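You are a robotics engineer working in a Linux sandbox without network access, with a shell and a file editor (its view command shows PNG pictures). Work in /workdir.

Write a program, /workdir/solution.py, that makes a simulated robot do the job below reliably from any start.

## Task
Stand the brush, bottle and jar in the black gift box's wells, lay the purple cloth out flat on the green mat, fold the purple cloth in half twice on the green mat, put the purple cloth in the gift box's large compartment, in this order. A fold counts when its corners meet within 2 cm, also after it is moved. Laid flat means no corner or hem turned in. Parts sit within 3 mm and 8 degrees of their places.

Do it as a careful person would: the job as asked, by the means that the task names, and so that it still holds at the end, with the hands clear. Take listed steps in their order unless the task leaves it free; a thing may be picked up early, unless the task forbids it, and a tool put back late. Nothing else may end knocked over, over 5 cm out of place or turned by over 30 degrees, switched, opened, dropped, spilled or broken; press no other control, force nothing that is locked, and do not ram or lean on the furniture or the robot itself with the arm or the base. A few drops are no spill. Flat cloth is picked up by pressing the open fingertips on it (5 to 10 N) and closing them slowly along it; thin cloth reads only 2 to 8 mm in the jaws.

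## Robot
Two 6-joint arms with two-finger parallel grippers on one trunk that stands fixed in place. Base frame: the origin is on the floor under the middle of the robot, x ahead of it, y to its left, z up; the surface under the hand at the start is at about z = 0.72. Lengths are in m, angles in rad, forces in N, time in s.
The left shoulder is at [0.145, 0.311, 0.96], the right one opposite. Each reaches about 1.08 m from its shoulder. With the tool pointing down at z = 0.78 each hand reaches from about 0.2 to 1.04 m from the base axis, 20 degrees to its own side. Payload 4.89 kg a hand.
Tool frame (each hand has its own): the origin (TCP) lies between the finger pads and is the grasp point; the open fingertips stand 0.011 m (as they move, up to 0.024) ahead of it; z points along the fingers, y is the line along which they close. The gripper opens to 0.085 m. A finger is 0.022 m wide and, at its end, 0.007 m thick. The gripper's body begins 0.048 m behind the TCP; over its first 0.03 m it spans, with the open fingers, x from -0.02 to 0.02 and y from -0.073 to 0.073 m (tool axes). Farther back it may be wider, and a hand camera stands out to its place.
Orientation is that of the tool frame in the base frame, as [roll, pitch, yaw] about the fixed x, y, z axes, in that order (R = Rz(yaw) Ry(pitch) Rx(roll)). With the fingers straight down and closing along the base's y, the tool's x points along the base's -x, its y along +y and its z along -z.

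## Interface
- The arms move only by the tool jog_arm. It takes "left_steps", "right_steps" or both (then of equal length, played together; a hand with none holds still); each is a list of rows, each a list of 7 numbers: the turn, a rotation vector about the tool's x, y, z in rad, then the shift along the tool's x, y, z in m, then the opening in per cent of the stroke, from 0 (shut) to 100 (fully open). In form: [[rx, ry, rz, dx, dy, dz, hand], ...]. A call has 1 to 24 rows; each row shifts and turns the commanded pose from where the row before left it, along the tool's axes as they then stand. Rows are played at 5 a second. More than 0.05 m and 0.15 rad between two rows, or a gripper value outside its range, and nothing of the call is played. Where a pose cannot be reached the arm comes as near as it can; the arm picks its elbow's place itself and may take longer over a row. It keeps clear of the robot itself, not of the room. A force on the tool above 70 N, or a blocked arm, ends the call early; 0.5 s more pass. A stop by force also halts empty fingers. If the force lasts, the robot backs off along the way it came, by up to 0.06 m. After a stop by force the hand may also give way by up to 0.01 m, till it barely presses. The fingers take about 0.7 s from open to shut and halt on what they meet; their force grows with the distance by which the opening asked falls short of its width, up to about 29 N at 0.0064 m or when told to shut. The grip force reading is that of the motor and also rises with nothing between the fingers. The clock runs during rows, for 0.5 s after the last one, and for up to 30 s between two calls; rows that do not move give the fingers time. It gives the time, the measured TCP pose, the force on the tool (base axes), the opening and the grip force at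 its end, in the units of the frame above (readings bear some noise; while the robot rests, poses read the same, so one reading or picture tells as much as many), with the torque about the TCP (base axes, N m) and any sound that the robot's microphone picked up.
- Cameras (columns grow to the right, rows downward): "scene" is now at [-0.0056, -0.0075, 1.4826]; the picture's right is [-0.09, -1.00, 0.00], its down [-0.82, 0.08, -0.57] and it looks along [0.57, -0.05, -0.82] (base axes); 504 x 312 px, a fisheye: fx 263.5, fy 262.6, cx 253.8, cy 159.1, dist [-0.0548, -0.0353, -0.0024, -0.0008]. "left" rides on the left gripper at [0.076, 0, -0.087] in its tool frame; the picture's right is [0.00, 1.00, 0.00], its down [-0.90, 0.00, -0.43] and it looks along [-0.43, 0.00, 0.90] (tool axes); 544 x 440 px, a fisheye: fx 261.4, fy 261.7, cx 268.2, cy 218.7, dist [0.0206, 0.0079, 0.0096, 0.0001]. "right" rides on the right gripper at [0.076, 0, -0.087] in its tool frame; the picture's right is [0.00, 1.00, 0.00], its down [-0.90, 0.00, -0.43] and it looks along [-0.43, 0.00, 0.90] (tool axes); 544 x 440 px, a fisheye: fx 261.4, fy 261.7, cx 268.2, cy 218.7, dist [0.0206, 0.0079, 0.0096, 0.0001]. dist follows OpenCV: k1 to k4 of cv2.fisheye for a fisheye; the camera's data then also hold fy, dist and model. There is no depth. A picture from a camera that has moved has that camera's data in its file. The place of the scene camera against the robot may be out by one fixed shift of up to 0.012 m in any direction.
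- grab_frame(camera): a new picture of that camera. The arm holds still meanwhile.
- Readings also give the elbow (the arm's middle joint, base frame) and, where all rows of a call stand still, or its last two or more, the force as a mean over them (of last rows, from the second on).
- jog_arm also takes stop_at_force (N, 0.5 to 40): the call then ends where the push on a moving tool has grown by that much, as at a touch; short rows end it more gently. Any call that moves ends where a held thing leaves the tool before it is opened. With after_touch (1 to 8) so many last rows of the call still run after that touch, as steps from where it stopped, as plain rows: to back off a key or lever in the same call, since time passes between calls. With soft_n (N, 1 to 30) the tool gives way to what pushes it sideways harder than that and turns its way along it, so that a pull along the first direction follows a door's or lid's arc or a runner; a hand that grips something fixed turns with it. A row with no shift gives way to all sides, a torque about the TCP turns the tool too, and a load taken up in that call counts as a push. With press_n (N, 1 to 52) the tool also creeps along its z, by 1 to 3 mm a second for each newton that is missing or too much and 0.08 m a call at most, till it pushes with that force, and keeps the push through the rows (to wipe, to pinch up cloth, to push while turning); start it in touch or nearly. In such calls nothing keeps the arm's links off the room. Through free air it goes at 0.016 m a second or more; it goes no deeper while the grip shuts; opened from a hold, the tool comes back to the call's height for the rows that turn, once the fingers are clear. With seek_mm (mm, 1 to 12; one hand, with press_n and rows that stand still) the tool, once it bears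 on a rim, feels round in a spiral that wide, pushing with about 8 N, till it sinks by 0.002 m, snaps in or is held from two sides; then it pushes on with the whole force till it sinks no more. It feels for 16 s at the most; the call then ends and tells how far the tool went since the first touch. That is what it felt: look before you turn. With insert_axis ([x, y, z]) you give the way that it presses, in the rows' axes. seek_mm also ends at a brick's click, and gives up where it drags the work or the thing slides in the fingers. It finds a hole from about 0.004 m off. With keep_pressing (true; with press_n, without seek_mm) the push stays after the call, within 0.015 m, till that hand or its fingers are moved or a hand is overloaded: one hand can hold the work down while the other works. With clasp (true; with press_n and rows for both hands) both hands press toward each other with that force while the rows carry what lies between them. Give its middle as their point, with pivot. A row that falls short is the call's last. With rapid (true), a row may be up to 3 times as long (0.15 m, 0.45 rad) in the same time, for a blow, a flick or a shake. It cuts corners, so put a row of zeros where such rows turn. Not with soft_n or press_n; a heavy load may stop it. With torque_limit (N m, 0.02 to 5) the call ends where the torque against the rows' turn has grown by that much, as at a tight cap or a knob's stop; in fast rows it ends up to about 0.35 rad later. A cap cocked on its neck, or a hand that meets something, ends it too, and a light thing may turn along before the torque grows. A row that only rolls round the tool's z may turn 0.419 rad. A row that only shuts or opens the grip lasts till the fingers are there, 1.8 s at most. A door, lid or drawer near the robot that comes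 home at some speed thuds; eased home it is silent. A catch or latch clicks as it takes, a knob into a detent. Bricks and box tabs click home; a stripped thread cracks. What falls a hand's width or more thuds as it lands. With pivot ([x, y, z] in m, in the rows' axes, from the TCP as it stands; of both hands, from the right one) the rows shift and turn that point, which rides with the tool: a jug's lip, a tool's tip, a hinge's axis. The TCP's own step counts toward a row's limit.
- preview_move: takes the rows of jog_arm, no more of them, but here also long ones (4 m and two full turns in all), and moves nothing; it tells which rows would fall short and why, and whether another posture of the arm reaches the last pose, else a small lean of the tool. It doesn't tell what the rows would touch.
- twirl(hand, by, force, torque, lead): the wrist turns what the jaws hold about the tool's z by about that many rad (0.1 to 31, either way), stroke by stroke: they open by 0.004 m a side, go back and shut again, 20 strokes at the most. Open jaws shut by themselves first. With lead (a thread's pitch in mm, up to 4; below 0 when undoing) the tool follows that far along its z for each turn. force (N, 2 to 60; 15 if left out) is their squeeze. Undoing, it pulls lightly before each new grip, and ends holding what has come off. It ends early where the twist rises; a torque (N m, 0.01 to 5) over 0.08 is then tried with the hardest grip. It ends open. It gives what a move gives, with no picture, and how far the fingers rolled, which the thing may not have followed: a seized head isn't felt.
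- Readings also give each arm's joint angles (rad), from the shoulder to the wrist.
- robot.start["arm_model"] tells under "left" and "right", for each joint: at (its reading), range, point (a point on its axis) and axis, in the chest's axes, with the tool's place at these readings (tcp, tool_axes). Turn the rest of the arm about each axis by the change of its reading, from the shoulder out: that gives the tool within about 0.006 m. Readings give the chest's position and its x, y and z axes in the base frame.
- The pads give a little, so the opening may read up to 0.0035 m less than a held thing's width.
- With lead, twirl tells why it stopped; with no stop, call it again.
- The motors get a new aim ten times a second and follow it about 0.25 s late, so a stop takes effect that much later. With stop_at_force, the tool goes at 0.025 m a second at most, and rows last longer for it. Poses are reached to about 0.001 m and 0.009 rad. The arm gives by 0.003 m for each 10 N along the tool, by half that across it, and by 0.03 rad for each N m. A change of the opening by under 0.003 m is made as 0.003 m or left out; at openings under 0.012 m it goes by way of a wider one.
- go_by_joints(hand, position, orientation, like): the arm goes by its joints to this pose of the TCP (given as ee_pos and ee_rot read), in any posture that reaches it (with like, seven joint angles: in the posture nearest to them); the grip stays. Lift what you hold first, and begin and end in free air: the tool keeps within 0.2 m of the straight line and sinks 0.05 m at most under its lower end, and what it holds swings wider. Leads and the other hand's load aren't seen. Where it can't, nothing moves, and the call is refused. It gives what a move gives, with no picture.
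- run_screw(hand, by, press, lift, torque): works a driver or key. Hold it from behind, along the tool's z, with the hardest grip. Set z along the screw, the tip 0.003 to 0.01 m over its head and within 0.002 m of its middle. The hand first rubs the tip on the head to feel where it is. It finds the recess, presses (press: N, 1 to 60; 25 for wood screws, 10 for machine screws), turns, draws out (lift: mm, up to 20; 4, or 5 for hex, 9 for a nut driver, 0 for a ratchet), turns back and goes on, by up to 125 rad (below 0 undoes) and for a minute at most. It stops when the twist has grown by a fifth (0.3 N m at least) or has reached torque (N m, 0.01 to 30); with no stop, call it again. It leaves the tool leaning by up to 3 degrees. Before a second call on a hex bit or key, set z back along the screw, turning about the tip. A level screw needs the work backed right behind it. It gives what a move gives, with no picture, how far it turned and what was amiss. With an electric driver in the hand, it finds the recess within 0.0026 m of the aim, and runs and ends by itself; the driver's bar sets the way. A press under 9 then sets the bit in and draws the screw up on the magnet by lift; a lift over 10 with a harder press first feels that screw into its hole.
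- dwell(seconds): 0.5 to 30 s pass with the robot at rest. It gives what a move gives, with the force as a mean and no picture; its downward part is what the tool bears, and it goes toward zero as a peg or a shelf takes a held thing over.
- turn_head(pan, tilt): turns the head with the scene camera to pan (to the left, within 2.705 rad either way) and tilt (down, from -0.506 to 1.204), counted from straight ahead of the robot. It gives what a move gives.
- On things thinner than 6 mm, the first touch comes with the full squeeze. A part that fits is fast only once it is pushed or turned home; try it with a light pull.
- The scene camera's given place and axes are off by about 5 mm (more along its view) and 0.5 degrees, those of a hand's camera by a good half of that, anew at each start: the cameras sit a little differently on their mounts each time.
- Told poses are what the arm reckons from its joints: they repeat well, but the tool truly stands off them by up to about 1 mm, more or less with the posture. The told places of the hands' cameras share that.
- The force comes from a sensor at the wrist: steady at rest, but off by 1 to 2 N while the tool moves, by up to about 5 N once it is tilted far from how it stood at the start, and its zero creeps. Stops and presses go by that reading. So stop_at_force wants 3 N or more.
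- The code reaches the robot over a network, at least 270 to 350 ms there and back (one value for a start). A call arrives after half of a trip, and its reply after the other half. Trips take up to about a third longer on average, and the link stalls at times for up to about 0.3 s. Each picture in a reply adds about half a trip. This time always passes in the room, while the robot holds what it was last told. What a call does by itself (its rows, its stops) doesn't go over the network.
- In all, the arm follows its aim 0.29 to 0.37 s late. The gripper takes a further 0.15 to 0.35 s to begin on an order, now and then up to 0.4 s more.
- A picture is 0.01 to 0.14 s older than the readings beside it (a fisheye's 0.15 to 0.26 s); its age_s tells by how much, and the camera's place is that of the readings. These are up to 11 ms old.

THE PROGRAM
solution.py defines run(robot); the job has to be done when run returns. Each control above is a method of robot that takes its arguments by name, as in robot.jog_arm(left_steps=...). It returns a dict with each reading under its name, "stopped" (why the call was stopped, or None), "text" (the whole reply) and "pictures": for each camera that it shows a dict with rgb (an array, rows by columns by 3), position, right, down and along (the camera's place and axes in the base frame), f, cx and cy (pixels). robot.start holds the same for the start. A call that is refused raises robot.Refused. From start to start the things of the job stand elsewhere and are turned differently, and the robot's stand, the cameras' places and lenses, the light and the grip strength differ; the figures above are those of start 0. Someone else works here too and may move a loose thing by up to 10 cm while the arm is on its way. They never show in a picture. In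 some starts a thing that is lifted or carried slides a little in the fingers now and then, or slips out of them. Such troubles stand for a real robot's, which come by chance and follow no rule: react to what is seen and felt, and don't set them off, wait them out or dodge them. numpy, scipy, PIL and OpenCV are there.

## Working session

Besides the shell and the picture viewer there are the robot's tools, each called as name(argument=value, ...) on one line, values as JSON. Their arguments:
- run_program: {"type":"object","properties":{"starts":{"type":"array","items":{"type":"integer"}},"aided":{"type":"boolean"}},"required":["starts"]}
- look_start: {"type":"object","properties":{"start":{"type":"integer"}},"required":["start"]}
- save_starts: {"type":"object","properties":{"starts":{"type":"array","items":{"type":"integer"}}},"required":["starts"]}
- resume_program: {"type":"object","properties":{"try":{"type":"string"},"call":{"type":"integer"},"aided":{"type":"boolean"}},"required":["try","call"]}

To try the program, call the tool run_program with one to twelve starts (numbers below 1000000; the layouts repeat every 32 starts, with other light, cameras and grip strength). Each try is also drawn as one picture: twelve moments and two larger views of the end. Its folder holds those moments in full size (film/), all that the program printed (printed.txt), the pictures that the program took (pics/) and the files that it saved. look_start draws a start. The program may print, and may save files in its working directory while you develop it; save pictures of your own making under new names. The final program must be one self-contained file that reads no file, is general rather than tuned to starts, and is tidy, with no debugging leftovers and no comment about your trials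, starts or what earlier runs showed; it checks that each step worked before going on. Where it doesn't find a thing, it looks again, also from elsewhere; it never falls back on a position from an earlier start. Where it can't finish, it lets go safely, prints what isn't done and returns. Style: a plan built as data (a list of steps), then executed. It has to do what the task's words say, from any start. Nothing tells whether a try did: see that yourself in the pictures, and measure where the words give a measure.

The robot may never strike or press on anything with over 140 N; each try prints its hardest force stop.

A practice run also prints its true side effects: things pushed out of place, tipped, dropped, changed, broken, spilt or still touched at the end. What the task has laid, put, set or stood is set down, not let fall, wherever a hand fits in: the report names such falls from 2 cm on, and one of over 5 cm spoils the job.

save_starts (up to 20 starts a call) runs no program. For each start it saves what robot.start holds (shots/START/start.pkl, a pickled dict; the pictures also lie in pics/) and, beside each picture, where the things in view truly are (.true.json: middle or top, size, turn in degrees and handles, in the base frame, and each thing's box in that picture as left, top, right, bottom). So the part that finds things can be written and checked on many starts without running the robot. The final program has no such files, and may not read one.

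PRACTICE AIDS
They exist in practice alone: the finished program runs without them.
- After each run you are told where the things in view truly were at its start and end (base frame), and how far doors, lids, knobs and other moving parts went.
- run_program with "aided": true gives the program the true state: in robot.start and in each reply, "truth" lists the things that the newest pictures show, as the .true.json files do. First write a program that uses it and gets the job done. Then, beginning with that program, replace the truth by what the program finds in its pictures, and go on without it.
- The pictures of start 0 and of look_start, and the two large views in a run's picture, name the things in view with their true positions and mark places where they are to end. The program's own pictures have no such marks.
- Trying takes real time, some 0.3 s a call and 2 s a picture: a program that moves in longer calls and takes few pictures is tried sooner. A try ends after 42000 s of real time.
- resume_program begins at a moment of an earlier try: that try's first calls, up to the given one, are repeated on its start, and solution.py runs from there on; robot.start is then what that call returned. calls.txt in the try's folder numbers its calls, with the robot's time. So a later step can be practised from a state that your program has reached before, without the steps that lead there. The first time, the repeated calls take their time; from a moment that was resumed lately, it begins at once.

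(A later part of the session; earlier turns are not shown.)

```bash
cd /workdir; for s in 42 45 50; do echo "=== $s"; sed -n '/flat v/,$p' runs/020_start$s/log.txt | grep -v "lean \[\|still there\|closeup\|STEP\|TRUE seat\|box 0" | cut -c1-260; done
```

```text
=== 42
 657.1 flat v 73 open 0.98 top 10 sides [292 289 288 294] dg [417 405] [[135, -129, 1], [130, 163, 10], [-159, 167, 3], [-159, -121, 2]]
 657.1      seen 1.01 [290 293 286 286] gaps [2 2 3 4] flaw 4.3
 657.1      take fold 0.04 7 0.085 0.31
 679.6      press 0.085 [('left', [-0.5, -1.4, 6.2], 0.0015, 0.0024), ('right', [1.1, -0.2, 6.1], 0.0013, 0.0028)]
 681.2      nip [('left', [-0.02, -0.0, -0.0], 0.0024, 40.5), ('right', [-0.02, 0.0, -0.0], 0.0028, 7.1)]
 681.2      pinched v 78 [0.0024, 0.0028] [[-131, -155, -11], [126, -143, -2], [130, 147, -9], [-133, 140, -10]]
 681.2      reaches [131. 131. 129. 129.]
 681.2      laying 0.76 lead [0.02   0.9998] at [ 0.778 -0.226]
 687.7      hanging v 79 [0.0024, 0.0028] [[-21, -147, -133], [14, -138, -131], [0, 147, -133], [-10, 147, -126]]
 691.9      carried v 80 [0.0024, 0.0028] [[-133, -153, 1], [-128, -148, -3], [-134, 145, -3], [-134, 143, 0]]
 708.9 folded1 v 82 open 0.51 top 15 sides [  8 292   4 295] dg [297 290] [[163, -107, 5], [158, -102, 1], [-134, -103, 1], [-132, -104, 4]]
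 708.9      seen 0.51 [144 293 144 291] gaps [ 1  3  0 -2] flaw 147.1
 708.9 FOLDED1 [(8, [-5, -5, 4]), (4, [-1, -2, 3])]
 708.9      take fold 0.043 10 0.029 0.78
 727.3      press 0.029 [('right', [1.5, 0.6, 10.0], 0.0033, 0.0136), ('left', [1.2, 0.3, 10.6], 0.0041, 0.0128)]
 736.1      shut [('right', [-0.5, 0.0, 6.6], 0.0032, 0.0032), ('left', [0.5, 0.0, 7.0], 0.0044, 0.0048)]
 737.8      nip [('right', [1.58, 0.0, 0.15], 0.0028, 40.8), ('left', [-1.56, -0.0, -0.23], 0.0048, 7.7)]
 737.8      pinched v 87 [0.0048, 0.0028] [[-134, 77, -10], [-129, 73, -14], [129, 78, -14], [126, 79, -11]]
 737.8      reaches [135. 132. 130. 131.]
 737.8      laying 0.77 lead [-0.9999 -0.0111] at [ 0.682 -0.086]
 745.4      hanging v 88 [0.0048, 0.0028] [[-30, 78, -126], [5, 74, -128], [7, 79, -134], [14, 77, -126]]
 749.6      carried v 89 [0.0048, 0.0028] [[-134, 80, 1], [-129, 76, -7], [-127, 79, -7], [-107, 83, -7]]
 767.8 folded2 v 91 open 0.26 top 25 sides [10  4 20 29] dg [11 24] [[-4, 32, 9], [-9, 36, 1], [-12, 33, 1], [-32, 29, 1]]
 767.8      seen 0.26 [150 148 146 139] gaps [2 1 1 0] flaw 145.3
 767.8 FOLDED2 29 [[-10, 1, 9], [-5, -3, 1], [-2, 0, 1], [18, 3, 1]]
 779.1      stow hand left box hand left
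 806.7      press 0.0 [('left', [-0.7, 0.1, 3.1], 0.0038, 0.042)]
 810.6      shut [('left', [-0.4, -0.4, 2.8], 0.0063, 0.0036)]
 812.3      nip [('left', [-1.57, -0.0, -0.0], 0.0036, 40.6)]
 812.3      pinched3 v 98 [0.0036] [[-128, 77, -11], [-126, 73, -19], [-123, 76, -19], [-102, 79, -19]]
 812.3      stowing [0.32, 0.64, 4.55, 0.01]
 820.4      hanging3 v 99 [0.0036] [[-16, 79, -125], [8, 62, -133], [10, 72, -136], [15, 70, -128]]
 826.3      carried3 v 100 [0.004] [[-129, 74, 0], [-128, 65, -6], [-126, 71, -7], [-116, 71, -7]]
 840.3 folded2 v 102 open 0.27 top 32 sides [12  6 10 15] dg [ 9 13] [[5, 343, 20], [4, 353, 14], [2, 347, 13], [-8, 347, 13]]
 840.3      seen 0.27 [149 151 149 146] gaps [1 2 2 1] flaw 140.0
 840.3 FOLDED2 15 [[-4, 5, 20], [-3, -5, 14], [-1, 1, 13], [9, 0, 13]]
 840.3 off lead/left [-4. -4.]
 863.2 seated? brush 0.96 [1.0541 0.1476 0.1157] 0.2
 863.2 seated? bottle 0.83 [ 1.0731 -0.1367 -0.1922] 0.0
 863.2 seated? jar 0.92 [1.9549 0.516  1.4689] 0.0
 869.8 smooth 0.22519929441789455
 882.9      unpinch [('left', array([-0.4,  0. ,  0.8]), np.float64(0.0187))]
 894.6 folded2 v 109 open 0.27 top 33 sides [13  8 10 25] dg [16 15] [[22, 347, 20], [12, 351, 13], [8, 344, 13], [-2, 345, 13]]
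 894.6      seen 0.27 [161 146 145 148] gaps [4 5 4 1] flaw 143.8
 894.6 FOLDED2 25 [[-12, 0, 20], [-2, -4, 13], [2, 3, 13], [12, 2, 13]]
 929.0 folded2 v 111 open 0.27 top 33 sides [10  6 10 23] dg [14 15] [[22, 347, 17], [13, 349, 13], [9, 344, 13], [-1, 345, 13]]
 929.0      seen 0.27 [157 145 147 148] gaps [ 4  3  5 -1] flaw 143.3
 929.0 FOLDED2 23 [[-11, -1, 17], [-2, -3, 13], [2, 2, 13], [12, 1, 13]]
 939.8 real 4724.7683799266815
=== 45
 574.7 flat v 72 open 0.99 top 12 sides [295 289 291 295] dg [415 412] [[-119, 138, 1], [176, 130, 3], [171, -159, 12], [-120, -157, 3]]
 574.7      seen 1.02 [294 288 290 290] gaps [ 4  4  3 -1] flaw 4.3
 574.7      take fold 0.048 7 0.031 0.18
 590.4      press 0.031 [('right', [-1.0, 1.3, 8.1], 0.0022, 0.0157), ('left', [0.3, 1.7, 6.2], 0.0019, 0.0151)]
 593.9      shut [('right', [-0.8, 1.3, 3.2], 0.002, 0.0023), ('left', [-0.5, 1.3, 2.4], 0.0019, 0.0023)]
 595.4      nip [('right', [0.02, -0.0, 0.0], 0.0023, 27.3), ('left', [0.01, 0.0, -0.0], 0.0023, 27.0)]
 595.4      pinched v 77 [0.0023, 0.0023] [[-129, 148, -15], [-128, -146, -13], [130, -145, -4], [131, 147, -13]]
 595.4      reaches [127. 130. 131. 130.]
 595.4      laying 0.21 lead [ 0.0126 -0.9999] at [ 0.43 -0.02]
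 600.7      hanging v 78 [0.0023, 0.0023] [[11, -148, -131], [11, 143, -131], [0, 147, -133], [8, -143, -134]]
 604.7      carried v 79 [0.0023, 0.0023] [[-128, -150, 0], [-128, 145, -3], [-133, 145, 10], [-134, -148, 1]]
 622.0 folded1 v 81 open 0.52 top 15 sides [291  15 288   6] dg [291 289] [[-163, -42, 4], [128, -52, 1], [127, -57, 15], [-161, -48, 5]]
 622.0      seen 0.52 [146 297 146 287] gaps [ 3  1  3 -2] flaw 143.9
 622.0 FOLDED1 [(6, [6, -2, -1]), (15, [5, 1, -14])]
 622.0      take fold 0.048 10 0.029 0.63
 638.7      press 0.029 [('left', [-1.5, -0.4, 7.9], 0.0042, 0.0176), ('right', [0.6, 1.1, 6.7], 0.0039, 0.018)]
 642.7      shut [('left', [-1.9, -3.0, 4.6], 0.0043, 0.0095), ('right', [0.5, 3.9, 3.0], 0.0039, 0.004)]
 644.8      nip [('left', [-1.52, 0.01, -0.15], 0.0043, 26.4), ('right', [1.62, -0.01, 0.15], 0.004, 26.6)]
 644.8      pinched v 86 [0.0043, 0.004] [[-127, 72, -12], [131, 70, -17], [128, 73, -3], [-114, 83, -13]]
 644.8      reaches [128. 124. 124. 131.]
 644.8      laying 0.6 lead [-0.999  -0.0454] at [0.526 0.008]
 652.2      hanging v 87 [0.0043, 0.004] [[5, -58, -135], [-3, -69, -135], [-21, -76, -125], [46, -72, -109]]
 656.2      carried v 88 [0.0043, 0.0036] [[-125, -53, -8], [-134, -64, -8], [-132, -73, 6], [-71, -72, -8]]
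 673.2 folded2 v 90 open 0.26 top 34 sides [15 15 64 60] dg [25 64] [[151, -54, 1], [158, -67, 1], [157, -74, 14], [94, -73, 1]]
 673.2      seen 0.26 [145 143 146 151] gaps [-3  4  2  0] flaw 147.2
 673.2 FOLDED2 64 [[-10, 13, 1], [-18, 1, 1], [-17, -6, 14], [46, -8, 1]]
 684.1      stow hand right box hand right
 714.5      press 0.085 [('right', [-2.0, 1.4, 5.1], 0.0064, 0.0065)]
 716.5      nip [('right', [1.57, 0.01, -0.0], 0.0032, 26.8)]
 716.5      pinched3 v 97 [0.0032] [[-104, -65, -19], [-110, -79, -19], [-106, -85, -5], [-46, -77, -19]]
 716.5      stowing [0.09, 1.21, 3.72, 0.4]
 724.6      hanging3 v 98 [0.0032] [[13, -66, -120], [0, -67, -126], [-15, -81, -113], [37, -63, -80]]
 730.1      carried3 v 99 [0.0036] [[-117, -62, -9], [-121, -67, -7], [-114, -74, 8], [-47, -73, -9]]
 744.1 folded2 v 101 open 0.26 top 52 sides [ 6 20 65 71] dg [21 74] [[220, 302, 13], [225, 299, 15], [217, 288, 29], [158, 267, 13]]
 744.1      seen 0.27 [145 144 166 149] gaps [4 0 4 4] flaw 141.5
 744.1 FOLDED2 74 [[-19, 7, 13], [-22, 2, 15], [-11, -5, 29], [52, -4, 13]]
 744.1 off lead/left [10. -2.]
 765.8 seated? brush 0.96 [-0.3105 -0.4534 -1.1103] 0.3
 765.8 seated? bottle 0.87 [-0.7501  0.0228 -0.3544] 0.0
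 765.8 seated? jar 0.91 [-1.2242 -1.1795 -1.8447] 0.0
 772.3 smooth 0.19614623184120863
 784.2      unpinch [('right', array([-3.4,  1.6,  7.7]), np.float64(0.0153))]
 785.3 stopped stopped in row 1 (right hand): the held thing left the tool; the commanded pose is now the measured one
 794.9 folded2 v 108 open 0.27 top 50 sides [ 7 17 68 72] dg [21 76] [[231, 307, 13], [237, 303, 15], [231, 293, 28], [169, 270, 13]]
 794.9      seen 0.28 [152 147 161 147] gaps [6 0 2 5] flaw 140.2
 794.9 FOLDED2 76 [[-18, 8, 13], [-22, 2, 15], [-13, -5, 28], [53, -5, 13]]
 827.8 folded2 v 110 open 0.27 top 50 sides [ 7 14 69 71] dg [18 75] [[231, 307, 13], [237, 303, 15], [235, 292, 23], [170, 270, 13]]
 827.8      seen 0.28 [153 147 162 146] gaps [6 0 1 5] flaw 140.3
 827.8 FOLDED2 75 [[-17, 9, 13], [-21, 3, 15], [-15, -7, 23], [53, -5, 13]]
 836.8 real 4452.4414393901825
=== 50
 586.5 flat v 65 open 0.97 top 15 sides [291 286 290 291] dg [414 404] [[-122, 145, 1], [-129, -146, 2], [156, -162, 15], [168, 128, 6]]
 586.5      seen 1.01 [294 287 284 291] gaps [6 4 3 0] flaw 6.0
 586.5      take fold 0.048 7 0.031 0.18
 603.5      press 0.031 [('right', [0.7, 0.4, 3.2], 0.0019, 0.0164), ('left', [1.4, 1.0, 7.0], 0.0012, 0.0164)]
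 612.2      shut [('right', [-0.1, 0.4, 1.0], 0.0019, 0.0024), ('left', [0.0, 0.6, 3.4], 0.0011, 0.0024)]
 613.8      nip [('right', [0.06, -0.0, 0.0], 0.0024, 36.2), ('left', [0.05, 0.0, -0.0], 0.0024, 35.4)]
 613.8      pinched v 70 [0.0024, 0.0024] [[-131, 149, -15], [126, 143, -13], [130, -146, -3], [-128, -143, -10]]
 613.8      reaches [130. 130. 132. 132.]
 613.8      laying 0.16 lead [ 0.0542 -0.9985] at [ 0.448 -0.05 ]
 619.4      hanging v 71 [0.0024, 0.0024] [[-4, -147, -133], [-14, -140, -129], [-16, 146, -132], [-1, 141, -131]]
 623.8      carried v 72 [0.0024, 0.0024] [[-128, -148, 2], [-130, -143, 2], [-134, 146, 10], [-127, 143, -3]]
 642.5 folded1 v 74 open 0.5 top 16 sides [  6 286  16 290] dg [292 283] [[-140, -7, 6], [-134, -8, 6], [151, -30, 16], [149, -24, 1]]
 642.5      seen 0.52 [146 297 143 291] gaps [ 4 -1  1 -3] flaw 147.4
 642.5 FOLDED1 [(6, [1, -6, 0]), (16, [6, -2, -15])]
 642.5      take fold 0.043 10 0.029 0.64
 659.8      press 0.029 [('left', [1.1, -0.8, 9.4], 0.0036, 0.0136), ('right', [0.6, 1.9, 9.9], 0.0032, 0.0132)]
 667.8      shut [('left', [0.4, 0.8, 8.1], 0.0037, 0.0064), ('right', [-0.5, 0.8, 8.0], 0.0035, 0.0044)]
 670.2      nip [('left', [-1.47, 0.02, -0.15], 0.0032, 35.7), ('right', [1.67, -0.01, 0.15], 0.0044, 5.8)]
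 670.2      pinched v 79 [0.0032, 0.0044] [[-129, 64, -11], [-123, 63, -11], [130, 69, 0], [129, 63, -15]]
 670.2      reaches [140. 127. 123. 140.]
 670.2      laying 0.67 lead [-0.9953 -0.0967] at [0.52  0.006]
 678.2      hanging v 80 [0.0032, 0.0044] [[7, -42, -131], [19, -36, -127], [-20, -74, -127], [-6, -63, -135]]
 682.5      carried v 81 [0.0032, 0.0044] [[-112, -36, -8], [-93, -36, -8], [-130, -72, 7], [-127, -63, -8]]
 701.2 folded2 v 83 open 0.29 top 31 sides [20 55 18 31] dg [43 45] [[139, -40, 1], [119, -38, 1], [154, -77, 16], [152, -68, 1]]
 701.2      seen 0.28 [163 156 149 147] gaps [-1 16  1  2] flaw 143.7
 701.2 FOLDED2 55 [[4, 15, 1], [24, 16, 1], [-15, -20, 16], [-12, -11, 1]]
 712.6      stow hand right box hand right
 752.9      press 0.085 [('right', [-1.1, -0.2, 4.6], 0.0045, 0.0076)]
 754.6      nip [('right', [1.65, 0.0, -0.0], 0.0072, 8.8)]
 754.6      pinched3 v 90 [0.0072] [[-115, -41, -17], [-95, -41, -17], [-129, -78, -2], [-130, -69, -17]]
 754.6      stowing [1.3, 0.71, 3.39, 0.08]
 759.9 stopped stopped in row 19 (right hand): the held thing left the tool; the commanded pose is now the measured one
 759.9 TROUBLE it slipped from the fingers
 764.4      stow hand right box hand right
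 793.4 folded2 v 95 open 0.21 top 95 sides [ 45  89 110  41] dg [104  82] [[134, 111, 1], [102, 80, 1], [156, 10, 9], [174, 118, 7]]
 793.4      seen 0.22 [182 131 156 104] gaps [-6 32  3 -6] flaw 187.4
 793.4 FOLDED2 110 [[-2, 32, 1], [38, 11, 1], [6, -71, 9], [-42, 27, 7]]
 811.5      press 0.085 [('right', [-3.6, -0.4, 10.1], 0.0065, 0.0072)]
 813.1      nip [('right', [-1.13, 0.0, 0.01], 0.006, 21.2)]
 813.1      pinched3 v 97 [0.006] [[-51, -1, -17], [-3, -52, -17], [-96, -96, -9], [-72, 13, -16]]
 813.1      stowing [0.18, 0.5, 4.61, 0.16]
 818.9      hanging3 v 98 [0.006] [[18, 59, -73], [37, -27, -76], [-12, -80, -120], [-15, 19, -137]]
 824.2      carried3 v 99 [0.006] [[-66, 87, -7], [-44, -29, -7], [-98, -87, 25], [-61, 17, 13]]
 838.7 folded2 v 101 open 0.25 top 89 sides [117  95 113  84] dg [171 112] [[118, 406, 13], [117, 289, 14], [208, 261, 21], [188, 370, 43]]
 838.7      seen 0.25 [147 159 140 188] gaps [13 -1 48 14] flaw 187.6
 838.7 FOLDED2 171 [[17, 83, 13], [51, -29, 14], [-28, -82, 21], [-40, 28, 43]]
 838.7 off lead/left [-34.  -2.]
 863.6 seated? brush 0.94 [-0.4158  1.8676 -0.9411] 0.4
 863.6 seated? bottle 0.87 [-0.293   0.1293 -0.2587] 0.0
 863.6 seated? jar 0.92 [0.3019 0.6587 1.9351] 0.0
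 870.1 smooth 0.35235828846598394
 881.2      unpinch [('right', array([-1.2,  1. ,  0.3]), np.float64(0.0213))]
 893.3 folded2 v 108 open 0.25 top 71 sides [116  96 114  82] dg [171 110] [[121, 411, 13], [122, 295, 13], [214, 268, 21], [188, 376, 46]]
 893.3      seen 0.25 [137 174 138 192] gaps [11  6 47 14] flaw 252.7
 893.3 FOLDED2 171 [[18, 82, 13], [50, -30, 13], [-31, -82, 21], [-37, 29, 46]]
 934.1 folded2 v 110 open 0.25 top 71 sides [116  96 114  82] dg [170 110] [[122, 411, 13], [122, 295, 13], [214, 268, 21], [188, 376, 46]]
 934.1      seen 0.25 [137 175 138 192] gaps [11  7 47 14] flaw 251.3
 934.1 FOLDED2 170 [[17, 82, 13], [50, -30, 13], [-31, -82, 21], [-36, 29, 46]]
 945.0 real 5013.242098808289
```

```bash
cd /workdir; for s in 57 63; do echo "=== $s"; sed -n '/flat v/,$p' runs/020_start$s/log.txt | grep -v "still there\|closeup\|STEP\|TRUE seat\|box 0\|seated\|smooth\|unpinch" | cut -c1-260; done; grep -h "probe " runs/020_start*/log.txt | cut -c1-120
```

```text
=== 57
 822.7 flat v 78 open 0.96 top 14 sides [287 291 291 280] dg [406 407] [[127, -160, 14], [126, 127, 4], [-165, 121, 1], [-153, -170, 8]]
 822.7      seen 0.99 [285 279 286 295] gaps [ 7  0  2 -1] flaw 6.7
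 822.7      take fold 0.04 7 0.085 0.16
 855.8      press 0.085 [('right', [-0.6, -0.3, 1.7], 0.0017, 0.0023), ('left', [-1.8, 0.1, 9.8], 0.0016, 0.0023)]
 857.4      nip [('right', [0.01, -0.0, -0.0], 0.0023, 31.8), ('left', [0.01, -0.0, 0.01], 0.0023, 32.1)]
 857.4      pinched v 83 [0.0023, 0.0023] [[128, -145, 0], [-131, -143, -10], [-130, 151, -13], [130, 143, -5]]
 857.4      reaches [128. 134. 130. 131.]
 857.4      laying 0.11 lead [-0.0076  1.    ] at [ 0.4295 -0.1472]
 862.8      hanging v 84 [0.0023, 0.0023] [[22, -138, -131], [-7, -140, -134], [-3, 148, -132], [9, 145, -132]]
 866.9      carried v 85 [0.0023, 0.0023] [[-127, -144, -3], [-133, -144, 6], [-132, 151, 1], [-132, 144, -3]]
 866.9        lean [array([0., 0.]), array([-0.01, -0.  ])] [array([ 0.5522, -0.0902,  0.7244]), array([ 0.3074, -0.0922,  0.7244])]
 883.4 folded1 v 87 open 0.49 top 16 sides [ 11 291   7 286] dg [292 285] [[132, 17, 1], [131, 23, 10], [-160, 22, 5], [-154, 22, 1]]
 883.4      seen 0.5 [144 290 142 290] gaps [-2  4  1  0] flaw 147.3
 883.4 FOLDED1 [(11, [6, -1, -9]), (7, [1, -6, -4])]
 883.4      take fold 0.04 10 0.085 0.65
 903.2      press 0.085 [('right', [-0.9, -0.7, 7.9], 0.0036, 0.0023), ('left', [0.1, -0.9, 11.8], 0.0034, 0.0032)]
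 904.8 SHORT {'right': (array([ 0.43 , -0.202,  0.758,  1.574,  0.003,  0.155]), array([ 0.431, -0.202,  0.762,  1.574,  0.005,  0.154])), 'left': (array([ 0.431, -0.102,  0.756, -1.573,  0.   , -0.159]), array([ 0.431, -0.104,  0.762, -1.574,  0.004, -0.16 ])
left_ee_pos: [0.4308, -0.1019, 0.7564]
left_ee_rot: [3.141, 0.159, 1.569]
left_force: [0.8, -0.9, -1.7]
left_moment: [0.05, 0.07, -0.07]
left_opening: 0.0032
left_grasp_force: 32.0
left_joint
 904.8      nip [('right', [1.57, 0.0, 0.16], 0.0021, 32.1), ('left', [-1.57, 0.0, -0.16], 0.0032, 32.0)]
 904.8      pinched v 92 [0.0032, 0.0021] [[-143, 48, -13], [-130, 60, -8], [132, 74, -8], [137, 69, -13]]
 904.8      reaches [128. 129. 133. 136.]
 904.8      laying 0.78 lead [-1.      0.0058] at [ 0.5246 -0.0896]
 912.7      hanging v 93 [0.0032, 0.0021] [[-30, -19, -156], [-26, 34, -130], [15, 71, -131], [32, 4, -159]]
 916.8      carried v 94 [0.0036, 0.0021] [[-144, 10, -8], [-130, 52, -8], [-105, 86, -6], [-100, 4, -8]]
 916.8        lean [array([-0.01,  0.16]), array([-0.  , -0.16])] [array([ 0.4677, -0.0433,  0.7302]), array([ 0.4678, -0.1366,  0.7284])]
 934.5 folded2 v 96 open 0.29 top 32 sides [44 43 82 46] dg [85 57] [[172, -98, 1], [157, -57, 1], [130, -24, 3], [127, -106, 1]]
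 934.5      seen 0.29 [153 168 154 158] gaps [ 9  9 23  1] flaw 159.7
 934.5 FOLDED2 85 [[-25, -27, 1], [-10, 14, 1], [15, 48, 3], [20, -34, 1]]
 945.6      stow hand right box hand right
 979.0      press 0.0 [('right', [0.4, -0.2, 0.0], 0.0098, 0.042)]
 982.8      shut [('right', [-0.9, -0.5, 0.6], 0.0129, 0.0023)]
 984.5      nip [('right', [1.64, -0.0, 0.01], 0.0023, 31.6)]
 984.5      pinched3 v 103 [0.0023] [[-126, 28, -27], [-105, 65, -27], [-78, 97, -25], [-82, 14, -27]]
 984.5      stowing [0.3, 0.49, 3.93, 0.61]
 995.6      hanging3 v 104 [0.0021] [[1, 37, -148], [-22, 73, -112], [38, 78, -138], [33, 31, -145]]
1001.4      carried3 v 105 [0.0023] [[-138, 43, 11], [-107, 80, 0], [-76, 69, -9], [-139, 39, -9]]
1015.6 folded2 v 107 open 0.27 top 47 sides [51 33 70 18] dg [70 53] [[25, 602, 31], [-19, 578, 21], [-13, 546, 13], [27, 604, 13]]
1015.6      seen 0.27 [170 138 154 151] gaps [15 15 12  5] flaw 179.5
1015.6 FOLDED2 70 [[-23, -16, 31], [9, 22, 21], [39, 11, 13], [-25, -17, 13]]
1015.6 off lead/left [-6.  3.]
1068.7 folded2 v 114 open 0.25 top 49 sides [41 45 58 23] dg [68 43] [[33, 612, 35], [-7, 602, 34], [-9, 562, 13], [30, 606, 13]]
1068.7      seen 0.26 [142 154 151 143] gaps [4 9 4 1] flaw 158.4
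1068.7 FOLDED2 68 [[-20, -17, 35], [-3, 20, 34], [37, 13, 13], [-14, -16, 13]]
1080.5      probe [-19.  21.] z 16.7 16.7 [-0.2, 0.4, 4.1] lean [0. 0.]
1087.5      probe [-49.  53.] z 16.1 16.2 [0.4, -0.1, 4.6] lean [0. 0.]
1094.7      probe [-56.  60.] z 15.2 15.1 [0.5, 0.6, 4.7] lean [0. 0.]
1106.0 folded2 v 116 open 0.25 top 44 sides [42 40 58 12] dg [67 35] [[32, 617, 22], [-7, 605, 14], [-10, 565, 13], [28, 610, 13]]
1106.0      seen 0.25 [141 147 150 145] gaps [6 8 3 1] flaw 161.9
1106.0 FOLDED2 67 [[-22, -18, 22], [-2, 19, 14], [37, 13, 13], [-14, -14, 13]]
1115.2 real 7074.95724773407
=== 63
 591.3 flat v 68 open 1.0 top 9 sides [294 295 295 293] dg [421 411] [[-145, 110, 1], [-146, -185, 1], [148, -192, 1], [148, 103, 5]]
 591.3      seen 1.03 [295 291 290 291] gaps [3 4 3 3] flaw 4.5
 591.3      take fold 0.04 7 0.085 0.19
 613.7      press 0.085 [('right', [0.2, -0.7, 4.8], 0.0018, 0.0024), ('left', [1.2, -1.4, 8.1], 0.0012, 0.0024)]
 615.4      nip [('right', [0.81, 0.0, -0.0], 0.0024, 21.3), ('left', [0.82, 0.0, 0.01], 0.0024, 20.7)]
 615.4      pinched v 73 [0.0024, 0.0024] [[-131, 151, -12], [130, 145, -12], [130, -150, -12], [-133, -143, -8]]
 615.4      reaches [126. 131. 130. 131.]
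 615.4      laying 0.15 lead [-0.7263  0.6873] at [0.5193 0.1317]
 620.3      hanging v 74 [0.0024, 0.0024] [[-1, 150, -132], [0, 144, -134], [4, -150, -134], [-1, -140, -134]]
 624.5      carried v 75 [0.0024, 0.0024] [[-131, 151, -3], [-130, 147, -4], [-130, -150, -4], [-135, -142, 2]]
 624.5        lean [array([ 0.  , -0.01]), array([-0.,  0.])] [array([0.5652, 0.2614, 0.7247]), array([0.3917, 0.0788, 0.7249])]
 641.4 folded1 v 77 open 0.51 top 15 sides [  5 297  11 294] dg [301 289] [[-137, -33, 2], [-133, -34, 1], [164, -42, 1], [156, -37, 7]]
 641.4      seen 0.52 [146 298 143 293] gaps [-2  5  6 -2] flaw 148.8
 641.4 FOLDED1 [(5, [-1, 4, 1]), (11, [-5, 8, 6])]
 641.4      take fold 0.043 10 0.029 0.65
 663.2      press 0.029 [('right', [-1.5, -0.4, 8.9], 0.0042, 0.0147), ('left', [-0.4, 1.6, 13.2], 0.003, 0.0143)]
 672.1      shut [('right', [-0.7, 1.5, 4.8], 0.004, 0.0059), ('left', [-2.5, 0.7, 17.7], 0.0029, 0.0024)]
 674.4      nip [('right', [2.38, -0.11, 0.1], 0.0028, 21.3), ('left', [-0.75, 0.11, -0.11], 0.0024, 20.6)]
 674.4      pinched v 82 [0.0024, 0.0028] [[129, 74, -14], [130, 72, -15], [-133, 74, -15], [-119, 76, -10]]
 674.4      reaches [129. 129. 131. 129.]
 674.4      laying 0.82 lead [-0.6813 -0.732 ] at [0.5702 0.1826]
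 681.8      hanging v 83 [0.0024, 0.0028] [[6, 72, -134], [1, 64, -141], [-4, 74, -141], [-10, 67, -130]]
 685.9      carried v 84 [0.0024, 0.0028] [[-113, 75, -6], [-130, 63, -8], [-134, 74, -6], [-129, 76, 1]]
 685.9        lean [array([0.01, 0.15]), array([-0.  , -0.14])] [array([0.497 , 0.1747, 0.7282]), array([0.5676, 0.109 , 0.7306])]
 705.9 folded2 v 86 open 0.27 top 27 sides [22 12  7 18] dg [21 14] [[143, -37, 4], [161, -48, 1], [164, -37, 3], [161, -36, 9]]
 705.9      seen 0.26 [144 150 147 146] gaps [2 1 1 4] flaw 143.2
 705.9 FOLDED2 22 [[14, 2, 4], [-4, -9, 1], [-7, 3, 3], [-3, 3, 9]]
 716.9      stow hand right box hand right
 753.7      press 0.085 [('right', [-0.6, -1.2, 4.4], 0.0062, 0.0059)]
 755.9      nip [('right', [-0.75, 0.0, 0.0], 0.0028, 20.8)]
 755.9      pinched3 v 93 [0.0028] [[-103, 74, -16], [-121, 63, -18], [-124, 74, -17], [-114, 75, -10]]
 755.9      stowing [1.26, 0.7, 4.0, 1.42]
 763.9      hanging3 v 94 [0.0028] [[-9, 52, -140], [-12, 53, -149], [-23, 53, -146], [-27, 53, -129]]
 769.6      carried3 v 95 [0.0028] [[-125, 62, -6], [-138, 53, -8], [-137, 55, -6], [-121, 59, -2]]
 784.7 folded2 v 97 open 0.27 top 47 sides [16  3 17  7] dg [14 19] [[186, 243, 17], [173, 233, 16], [176, 233, 18], [185, 247, 22]]
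 784.7      seen 0.27 [159 144 160 142] gaps [10  2  3  5] flaw 155.5
 784.7 FOLDED2 19 [[5, 5, 17], [-8, -5, 16], [-7, -2, 18], [9, 2, 22]]
 784.7 off lead/left [ 2. -7.]
 840.3 folded2 v 104 open 0.23 top 49 sides [11  5 17 14] dg [ 6 21] [[178, 216, 20], [169, 218, 14], [173, 216, 17], [175, 216, 34]]
 840.3      seen 0.23 [122 145 135 151] gaps [-2 -1  1 -2] flaw 157.6
 840.3 FOLDED2 21 [[1, 4, 20], [0, -5, 14], [-1, -1, 17], [0, 2, 34]]
 851.7      probe [-21.  24.] z 21.6 16.4 [-0.6, -0.1, 4.7] lean [0. 0.]
 858.6      probe [-50.  57.] z 26.7 25.5 [1.5, 1.1, 5.1] lean [0.02 0.01]
 865.0      probe [-56.  65.] z 38.5 38.7 [0.0, -0.9, 4.8] lean [0.04 0.02]
 876.4 folded2 v 106 open 0.23 top 49 sides [13  4 18 11] dg [ 9 20] [[180, 211, 20], [170, 212, 13], [173, 210, 14], [178, 214, 31]]
 876.4      seen 0.23 [125 148 133 148] gaps [0 1 0 5] flaw 156.9
 876.4 FOLDED2 20 [[1, 5, 20], [-1, -6, 13], [-2, -2, 14], [2, 2, 31]]
 885.8 real 4856.668013334274
1094.5      probe [-27.  26.] z 15.8 15.4 [-1.6, -0.3, 4.2] lean [0. 0.]
1101.8      probe [-59.  56.] z 17.1 16.6 [-0.8, -0.6, 4.8] lean [0. 0.]
1108.1      probe [-67.  63.] z 37.7 37.6 [-2.0, -0.2, 6.2] lean [0. 0.]
1068.0      probe [-26.  25.] z 16.2 15.8 [-1.5, -1.3, 5.2] lean [0. 0.]
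1075.1      probe [-57.  56.] z 18.0 17.3 [-0.3, -1.2, 5.2] lean [0. 0.]
1081.4      probe [-64.  63.] z 37.8 37.6 [-1.4, -1.2, 5.1] lean [0. 0.]
 802.4      probe [-28. -26.] z 16.3 15.8 [-0.3, 0.2, 5.0] lean [0. 0.]
 808.5      probe [-61. -56.] z 32.4 22.8 [-0.7, 1.4, -0.4] lean [0. 0.]
 814.5      probe [-68. -62.] z 38.0 37.9 [-1.1, 0.6, 4.6] lean [0. 0.]
 753.8      probe [-25. -24.] z 15.9 15.7 [-1.2, -0.4, 4.1] lean [0. 0.]
 760.7      probe [-56. -55.] z 16.4 16.2 [0.8, -0.5, 3.9] lean [0. 0.]
 767.1      probe [-63. -62.] z 31.6 24.7 [0.0, -0.4, -0.1] lean [0. 0.]
 904.8      probe [-28.  27.] z 16.4 16.0 [-0.9, 0.0, 5.0] lean [0. 0.]
 912.1      probe [-59.  57.] z 17.1 16.7 [-0.8, 0.0, 5.1] lean [0. 0.]
 918.7      probe [-67.  64.] z 37.8 37.7 [-1.4, 0.3, 4.6] lean [0. 0.]
 804.4      probe [-26. -25.] z 16.5 16.1 [-0.6, 1.5, 4.2] lean [0. 0.]
 811.2      probe [-57. -55.] z 16.5 16.2 [-1.1, 1.5, 4.8] lean [0. 0.]
 817.9      probe [-65. -62.] z 16.3 15.8 [-1.2, 1.3, 6.4] lean [0. 0.]
 907.8      probe [-51. -10.] z 37.9 37.8 [-0.9, 0.5, 5.5] lean [0. 0.]
 915.8      probe [-94. -19.] z 0.1 0.1 [-1.1, 0.8, 5.0] lean [0. 0.]
 923.5      probe [-104.  -21.] z 0.9 0.2 [-1.5, 0.5, 5.2] lean [0. 0.]
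1080.5      probe [-19.  21.] z 16.7 16.7 [-0.2, 0.4, 4.1] lean [0. 0.]
1087.5      probe [-49.  53.] z 16.1 16.2 [0.4, -0.1, 4.6] lean [0. 0.]
1094.7      probe [-56.  60.] z 15.2 15.1 [0.5, 0.6, 4.7] lean [0. 0.]
 851.7      probe [-21.  24.] z 21.6 16.4 [-0.6, -0.1, 4.7] lean [0. 0.]
 858.6      probe [-50.  57.] z 26.7 25.5 [1.5, 1.1, 5.1] lean [0.02 0.01]
 865.0      probe [-56.  65.] z 38.5 38.7 [0.0, -0.9, 4.8] lean [0.04 0.02]
```

```bash
cd /workdir; grep -h "take fold" runs/01[89]_start*/log.txt runs/020_start*/log.txt | awk '{print $4,$5,$6}' | sort | uniq -c; sed -n 1,47p dev/e11.py; for s in 33 35 36 39; do echo "== $s"; sed -n '/FOLDED1/,/FOLDED2/p' runs/020_start$s/log.txt | grep -v "still there\|closeup\|STEP" | cut -c1-200; done
```

```text
      2 (0.024, 0.02) 0.039999999999999994
      5 (0.024, 0.02) 0.043
      1 (0.024, 0.02) 0.044
      4 (0.024, 0.02) 0.047
      1 (0.024, 0.02) 0.051000000000000004
      1 (0.03, 0.02) 0.039999999999999994
      1 (0.03, 0.02) 0.043
      1 (0.03, 0.02) 0.044
      4 (0.03, 0.02) 0.047
      1 (0.03, 0.02) 0.051000000000000004
      2 0.04 10 0.085
      5 0.04 7 0.085
      4 0.043 10 0.029
      3 0.048 10 0.029
      4 0.048 7 0.031
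      5 [0.02, 0.02] 0.039
      2 [0.02, 0.02] 0.043
      1 [0.038, 0.038] 0.039

ORDER = [0, 4, 6, 8, 9, 13, 16, 19, 20, 21, 25, 31]
K = ORDER.index(START) if START in ORDER else 0
F1 = [(0.02, 0.05, 7, 0.0), (0.03, 0.06, 7, 0.45), (0.02, 0.05, 10, 0.45), (0.035, 0.05, 6, 0.0)]
F2 = [[(0.0, 0.055, 6), (0.0, 0.07, 18), (0.055, 0.055, 9)],
      [(0.0, 0.055, 12), (0.0, 0.08, 30)],
      [(0.035, 0.06, 10), (0.055, 0.06, 10)],
      [(0.0, 0.055, 3), (-0.03, 0.055, 22)]]
TU = [(-0.006, 0.036, 9, 0.1, 0.5, 0.03), (-0.006, 0.042, 9, 0.14, 0.0, 0.06), (-0.006, 0.036, 12, 0.14, 0.0, 0.05)]
ST = [(-0.006, 0.05, 9, 0.12, 1), (-0.006, 0.055, 9, 0.12, 0), (-0.006, 0.045, 12, 0.18, 1)]


def variant(k):
    return dict(unpinch=[4, 8][k % 2], iron=[0, 4, 9][k % 3], two=0.53, corner=[(0.009, 0.05), (0.012, 0.046)][k // 2 % 2], cap=640,
                fold1=F1[(k + k // 4) % 4], fold2=F2[k % 4], turn=TU[k // 2 % 3], stow=ST[(k + k // 3) % 3])


V = variant(K)


def run(robot):
    room = Workplace(robot); DBG.arms = room.arms; DBG.note(robot.start); hands = Pincher(room); S = Spreader(hands); F = Folder(hands)
    room.survey(0); room.calibrate(0)
    try: room.find_box(room.handiest(room.box.place[:2]))
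    except Trouble as t: DBG.log('TROUBLE', t)
    for k in range(K, K + 30, 5):
        V.update(variant(k)); DBG.log(V)
        try:
            o = S.lay_flat()
            if V['iron']:
                S.smooth(o, o.corners[np.argsort(-o.gaps)[:3]])
                o = hands.find(); DBG.state('ironed', room, o, 0.18)
            o = F.fold_once(o)
            o = F.fold_again(o)
            F.stow(o)
        except Trouble as t:
            DBG.log('TROUBLE', t); S.put_down()
        except SystemExit:
            S.put_down(); break
        except Exception:
            DBG.log(traceback.format_exc()); print('crash'); break
        if DBG.now() > 520: break
    DBG.log('real', time.time() - DBG.t0)
== 33
 869.1 FOLDED1 [(4, [0, -3, 2]), (6, [1, -4, 5])]
 869.1      take fold 0.048 10 0.029 0.7
 886.6      press 0.029 [('right', [-1.5, 0.8, 10.7], 0.0039, 0.0184), ('left', [1.6, 0.1, 10.3], 0.0048, 0.0184)]
 891.9      shut [('right', [1.4, 0.6, 7.1], 0.0043, 0.0076), ('left', [-1.1, -0.1, 6.8], 0.0046, 0.0043)]
 894.2      nip [('right', [1.57, 0.0, 0.15], 0.0043, 23.9), ('left', [-1.57, 0.01, -0.15], 0.0043, 23.8)]
 894.2      pinched v 88 [0.0043, 0.0043] [[-133, 69, -12], [-131, 71, -15], [115, 86, -15], [111, 84, -10]]
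 894.2      reaches [134. 131. 122. 131.]
 894.2      laying 0.68 lead [-1.      0.0074] at [ 0.6491 -0.2167]
 900.5      hanging v 89 [0.0043, 0.0043] [[-27, 75, -125], [-14, 71, -133], [0, 76, -134], [8, 77, -123]]
 904.6      carried v 90 [0.0049, 0.0043] [[-134, 71, -2], [-133, 72, -8], [-129, 75, -8], [-111, 79, -8]]
 904.6        lean [array([-0.01,  0.16]), array([-0.01, -0.15])] [array([ 0.5944, -0.1682,  0.7277]), array([ 0.5928, -0.2655,  0.7295])]
 923.6 folded2 v 92 open 0.25 top 21 sides [ 6  5 18 24] dg [ 8 23] [[-30, 12, 7], [-30, 12, 1], [-34, 8, 1], [-52, 4, 1]]
 923.6      seen 0.26 [147 148 148 146] gaps [1 6 1 3] flaw 144.4
 923.6 FOLDED2 24 [[-6, -3, 7], [-6, -3, 1], [-3, 0, 1], [15, 5, 1]]
== 35
 859.7 FOLDED1 [(7, [-5, -3, 3]), (20, [12, -16, 2])]
 859.7      take fold 0.043 10 0.029 0.74
 878.3      press 0.029 [('right', [0.3, -1.8, 11.4], 0.0036, 0.0129), ('left', [1.3, -0.3, 10.0], 0.0041, 0.0115)]
 881.6      shut [('right', [1.1, -1.0, 6.1], 0.0036, 0.006), ('left', [0.2, -0.4, 7.4], 0.0038, 0.0044)]
 883.1      nip [('right', [1.61, -0.01, 0.15], 0.006, 14.6), ('left', [-1.53, 0.0, -0.19], 0.0044, 17.1)]
 883.1      pinched v 100 [0.0044, 0.006] [[-133, 79, -12], [-130, 74, -14], [131, 72, -14], [114, 60, -13]]
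 883.1      reaches [132. 131. 132. 132.]
 883.1      laying 0.69 lead [-0.9992 -0.0411] at [ 0.672 -0.178]
 889.6      hanging v 101 [0.0044, 0.006] [[-14, 78, -133], [-7, 71, -134], [8, 73, -135], [6, 58, -119]]
 893.8      carried v 102 [0.0044, 0.006] [[-133, 80, -3], [-131, 75, -7], [-128, 77, -7], [-104, 63, -5]]
 893.8        lean [array([0.01, 0.19]), array([ 0.01, -0.14])] [array([ 0.6146, -0.1329,  0.7284]), array([ 0.6169, -0.2285,  0.7284])]
 911.6 folded2 v 104 open 0.27 top 16 sides [ 7  4 28 34] dg [ 8 30] [[-2, 36, 5], [-5, 41, 1], [-8, 39, 1], [-33, 51, 3]]
 911.6      seen 0.26 [145 148 148 147] gaps [2 0 4 1] flaw 141.5
 911.6 FOLDED2 34 [[-10, 6, 5], [-7, 1, 1], [-4, 3, 1], [21, -10, 3]]
== 36
 600.4 FOLDED1 [(4, [-1, 4, 2]), (8, [-5, 6, 0])]
 600.4      take fold 0.048 10 0.029 0.64
 617.5      press 0.029 [('left', [0.3, 0.0, 4.7], 0.0035, 0.0183), ('right', [0.6, 0.7, 4.5], 0.0037, 0.0183)]
 625.7      shut [('left', [-0.7, 0.7, 7.1], 0.0038, 0.0084), ('right', [0.3, 0.5, 4.4], 0.0038, 0.0035)]
 627.2      nip [('left', [-1.73, -0.03, -0.15], 0.0052, 6.9), ('right', [1.42, 0.03, 0.15], 0.0035, 44.9)]
 627.2      pinched v 78 [0.0052, 0.0035] [[127, 57, -9], [-109, 86, -15], [-124, 82, -15], [130, 63, -15]]
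 627.2      reaches [132. 124. 127. 127.]
 627.2      laying 0.6 lead [-0.9892  0.1465] at [ 0.524 -0.014]
 634.6      hanging v 79 [0.0049, 0.0035] [[-25, -46, -117], [-5, -77, -123], [-9, -75, -135], [-20, -60, -133]]
 638.6      carried v 80 [0.0049, 0.0041] [[-121, -55, 4], [-112, -84, -1], [-132, -75, -5], [-133, -68, -3]]
 638.6        lean [array([0.01, 0.15]), array([-0.02, -0.15])] [array([0.4754, 0.0415, 0.7286]), array([ 0.4621, -0.0534,  0.7291])]
 656.6 folded2 v 82 open 0.27 top 36 sides [31 22  6 18] dg [23 26] [[158, -17, 13], [153, -47, 8], [170, -34, 4], [171, -28, 6]]
 656.6      seen 0.26 [149 149 149 144] gaps [ 3  6 13 -1] flaw 155.8
 656.6 FOLDED2 31 [[3, 15, 13], [12, -14, 8], [-7, -3, 4], [-8, 2, 6]]
== 39
 555.8 FOLDED1 [(11, [4, 9, -4]), (6, [4, 4, -3])]
 555.8      take fold 0.04 10 0.085 0.64
 578.6      press 0.085 [('left', [0.7, 0.8, 10.2], 0.0032, 0.0036), ('right', [1.2, 0.5, 2.4], 0.0032, 0.0048)]
 580.1      nip [('left', [-1.5, 0.01, -0.15], 0.0024, 21.3), ('right', [1.65, -0.01, 0.15], 0.0044, 4.0)]
 580.1      pinched v 78 [0.0024, 0.0044] [[133, 72, -13], [-128, 74, -13], [-131, 77, -10], [124, 74, -9]]
 580.1      reaches [130. 131. 130. 125.]
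 580.1      laying 0.66 lead [-0.998  -0.0637] at [0.5238 0.0085]
 588.0      hanging v 79 [0.0024, 0.0044] [[3, -62, -140], [14, -59, -138], [19, -81, -126], [-14, -70, -127]]
 592.0      carried v 80 [0.0024, 0.0048] [[-138, -60, -8], [-133, -51, -8], [-108, -76, -8], [-127, -68, -1]]
 592.0        lean [array([-0.01,  0.15]), array([ 0.  , -0.15])] [array([0.4657, 0.0529, 0.7299]), array([ 0.4714, -0.0419,  0.729 ])]
 610.8 folded2 v 82 open 0.27 top 28 sides [10 36 25 15] dg [36 17] [[145, -56, 1], [139, -48, 1], [113, -73, 1], [134, -62, 9]]
 610.8      seen 0.27 [150 151 153 144] gaps [11  3 12  4] flaw 155.9
 610.8 FOLDED2 36 [[-12, 5, 1], [-5, 12, 1], [19, -14, 1], [-1, -2, 9]]
```

```bash
cd /workdir; ls runs/020_start50/ runs/020_start50/d | head -120 | tr '\n' ' '; cat dev/grid.py dev/mont.py; cat t/w3.py
```

```text
runs/020_start50/: calls.txt d film film.png log.txt pics printed.txt solution.py  runs/020_start50/d: 001_heap.png 002_kite.png 003_heap.png 004_kite.png 005_hem.png 006_rough.png 007_rough.png 008_flat.png 009_pinched.png 010_hanging.png 011_carried.png 012_folded1.png 013_pinched.png 014_hanging.png 015_carried.png 016_folded2.png 017_pinched3.png 018_folded2.png 019_pinched3.png 020_hanging3.png 021_carried3.png 022_folded2.png 023_folded2.png 024_folded2.png v001.pkl v002.pkl v003.pkl v004.pkl v005.pkl v006.pkl v007.pkl v008.pkl v009.pkl v010.pkl v011.pkl v012.pkl v013.pkl v014.pkl v015.pkl v016.pkl v017.pkl v018.pkl v019.pkl v020.pkl v021.pkl v022.pkl v023.pkl v024.pkl v025.pkl v026.pkl v027.pkl v028.pkl v029.pkl v030.pkl v031.pkl v032.pkl v033.pkl v034.pkl v035.pkl v036.pkl v037.pkl v038.pkl v039.pkl v040.pkl v041.pkl v042.pkl v043.pkl v044.pkl v045.pkl v046.pkl v047.pkl v048.pkl v049.pkl v050.pkl v051.pkl v052.pkl v053.pkl v054.pkl v055.pkl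 v056.pkl v057.pkl v058.pkl v059.pkl v060.pkl v061.pkl v062.pkl v063.pkl v064.pkl v065.pkl v066.pkl v067.pkl v068.pkl v069.pkl v070.pkl v071.pkl v072.pkl v073.pkl v074.pkl v075.pkl v076.pkl v077.pkl v078.pkl v079.pkl v080.pkl v081.pkl v082.pkl v083.pkl v084.pkl v085.pkl """grid.py RUNPREFIX CELL [pattern] : one row per start of the debug pictures"""
import sys,glob,re,os
from PIL import Image, ImageDraw
pre,cell=sys.argv[1],int(sys.argv[2]); pat=sys.argv[3] if len(sys.argv)>3 else ''
only=sys.argv[4].split(',') if len(sys.argv)>4 else None
runs=sorted(glob.glob(f'/workdir/runs/{pre}_*'),key=lambda r:int(re.findall(r'start(\d+)',r)[0]))
if only: runs=[r for r in runs if re.findall(r'start(\d+)',r)[0] in only]
rows=[[(re.findall(r'start(\d+)',r)[0],f) for f in sorted(glob.glob(r+'/d/*.png')) if re.search(pat,os.path.basename(f))] for r in runs]
maxc=2000//cell
if max(map(len,rows))>maxc or max(map(len,rows))*2<=maxc or os.environ.get('FLOW'):
    flat=[x for r in rows for x in r]; rows=[flat[i:i+maxc] for i in range(0,len(flat),maxc)]
W=Image.new('RGB',(cell*max(map(len,rows)),cell*len(rows)))
for i,r in enumerate(rows):
    for j,(s,f) in enumerate(r):
        im=Image.open(f).convert('RGB'); im.thumbnail((cell,cell),Image.LANCZOS) if max(im.size)>=cell else None
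        if max(im.size)<cell: k=cell/max(im.size); im=im.resize((int(im.width*k),int(im.height*k)),Image.LANCZOS)
        ImageDraw.Draw(im).text((2,2),s+':'+os.path.basename(f)[:-4],fill=(255,255,0))
        W.paste(im,(j*cell,i*cell))
W.save('/workdir/v/a.png'); print(W.size)
import sys
from PIL import Image, ImageDraw
import os
def mont(files,out,cols=3,scale=1.0):
    ims=[Image.open(f).convert('RGB') for f in files]
    w=int(max(i.width for i in ims)*scale); h=int(max(i.height for i in ims)*scale)
    rows=(len(ims)+cols-1)//cols
    W=Image.new('RGB',(w*cols,h*rows))
    for k,i in enumerate(ims):
        s=min(w/i.width,h/i.height)
        i=i.resize((int(i.width*s),int(i.height*s)),Image.LANCZOS)
        ImageDraw.Draw(i).text((2,2),os.path.basename(files[k])[:-4],fill=(255,255,0))
        W.paste(i,((k%cols)*w,(k//cols)*h))
    W.save(out)
if __name__=='__main__':
    mont(sys.argv[3:],'/workdir/v/a.png',int(sys.argv[1]),float(sys.argv[2]))
import sys; sys.path.insert(0,'/workdir/dev')
from off import *
N=load('core','things','sheet')
ims=[];labs=[]
for a in sys.argv[2:]:
    r,s,n=a.split(':'); v=pkl_view(f'/workdir/runs/{r}_start{s}/d/v{int(n):03d}.pkl'); im=v.rgb.astype(float)
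    m=N['purpleness'](v)>0; ys,xs=np.nonzero(m); cx,cy=(int(np.median(xs)),int(np.median(ys))) if len(xs) else (272,220)
    h=int(sys.argv[1]); cx=min(max(cx,h),544-h); cy=min(max(cy,h),440-h); g=120/max(np.median(im[m].mean(1)),20) if len(xs) else 1
    k=490/(2*h); im=np.clip((im*g-25)*1.3,0,255).astype(np.uint8)[cy-h:cy+h,cx-h:cx+h]; im=cv2.resize(im,(490,490),interpolation=cv2.INTER_CUBIC)
    t=v.truth.get('purple cloth')
    if t:
        for i,c in enumerate(t['own_corners']):
            p=(v.project(np.array(c))-(cx-h,cy-h))*k; cv2.circle(im,tuple(int(x) for x in p),2,[(255,255,0),(255,0,0),(0,255,0),(0,255,255)][i],-1)
    ims.append(im);labs.append(a)
show(ims,4,labels=labs)
```

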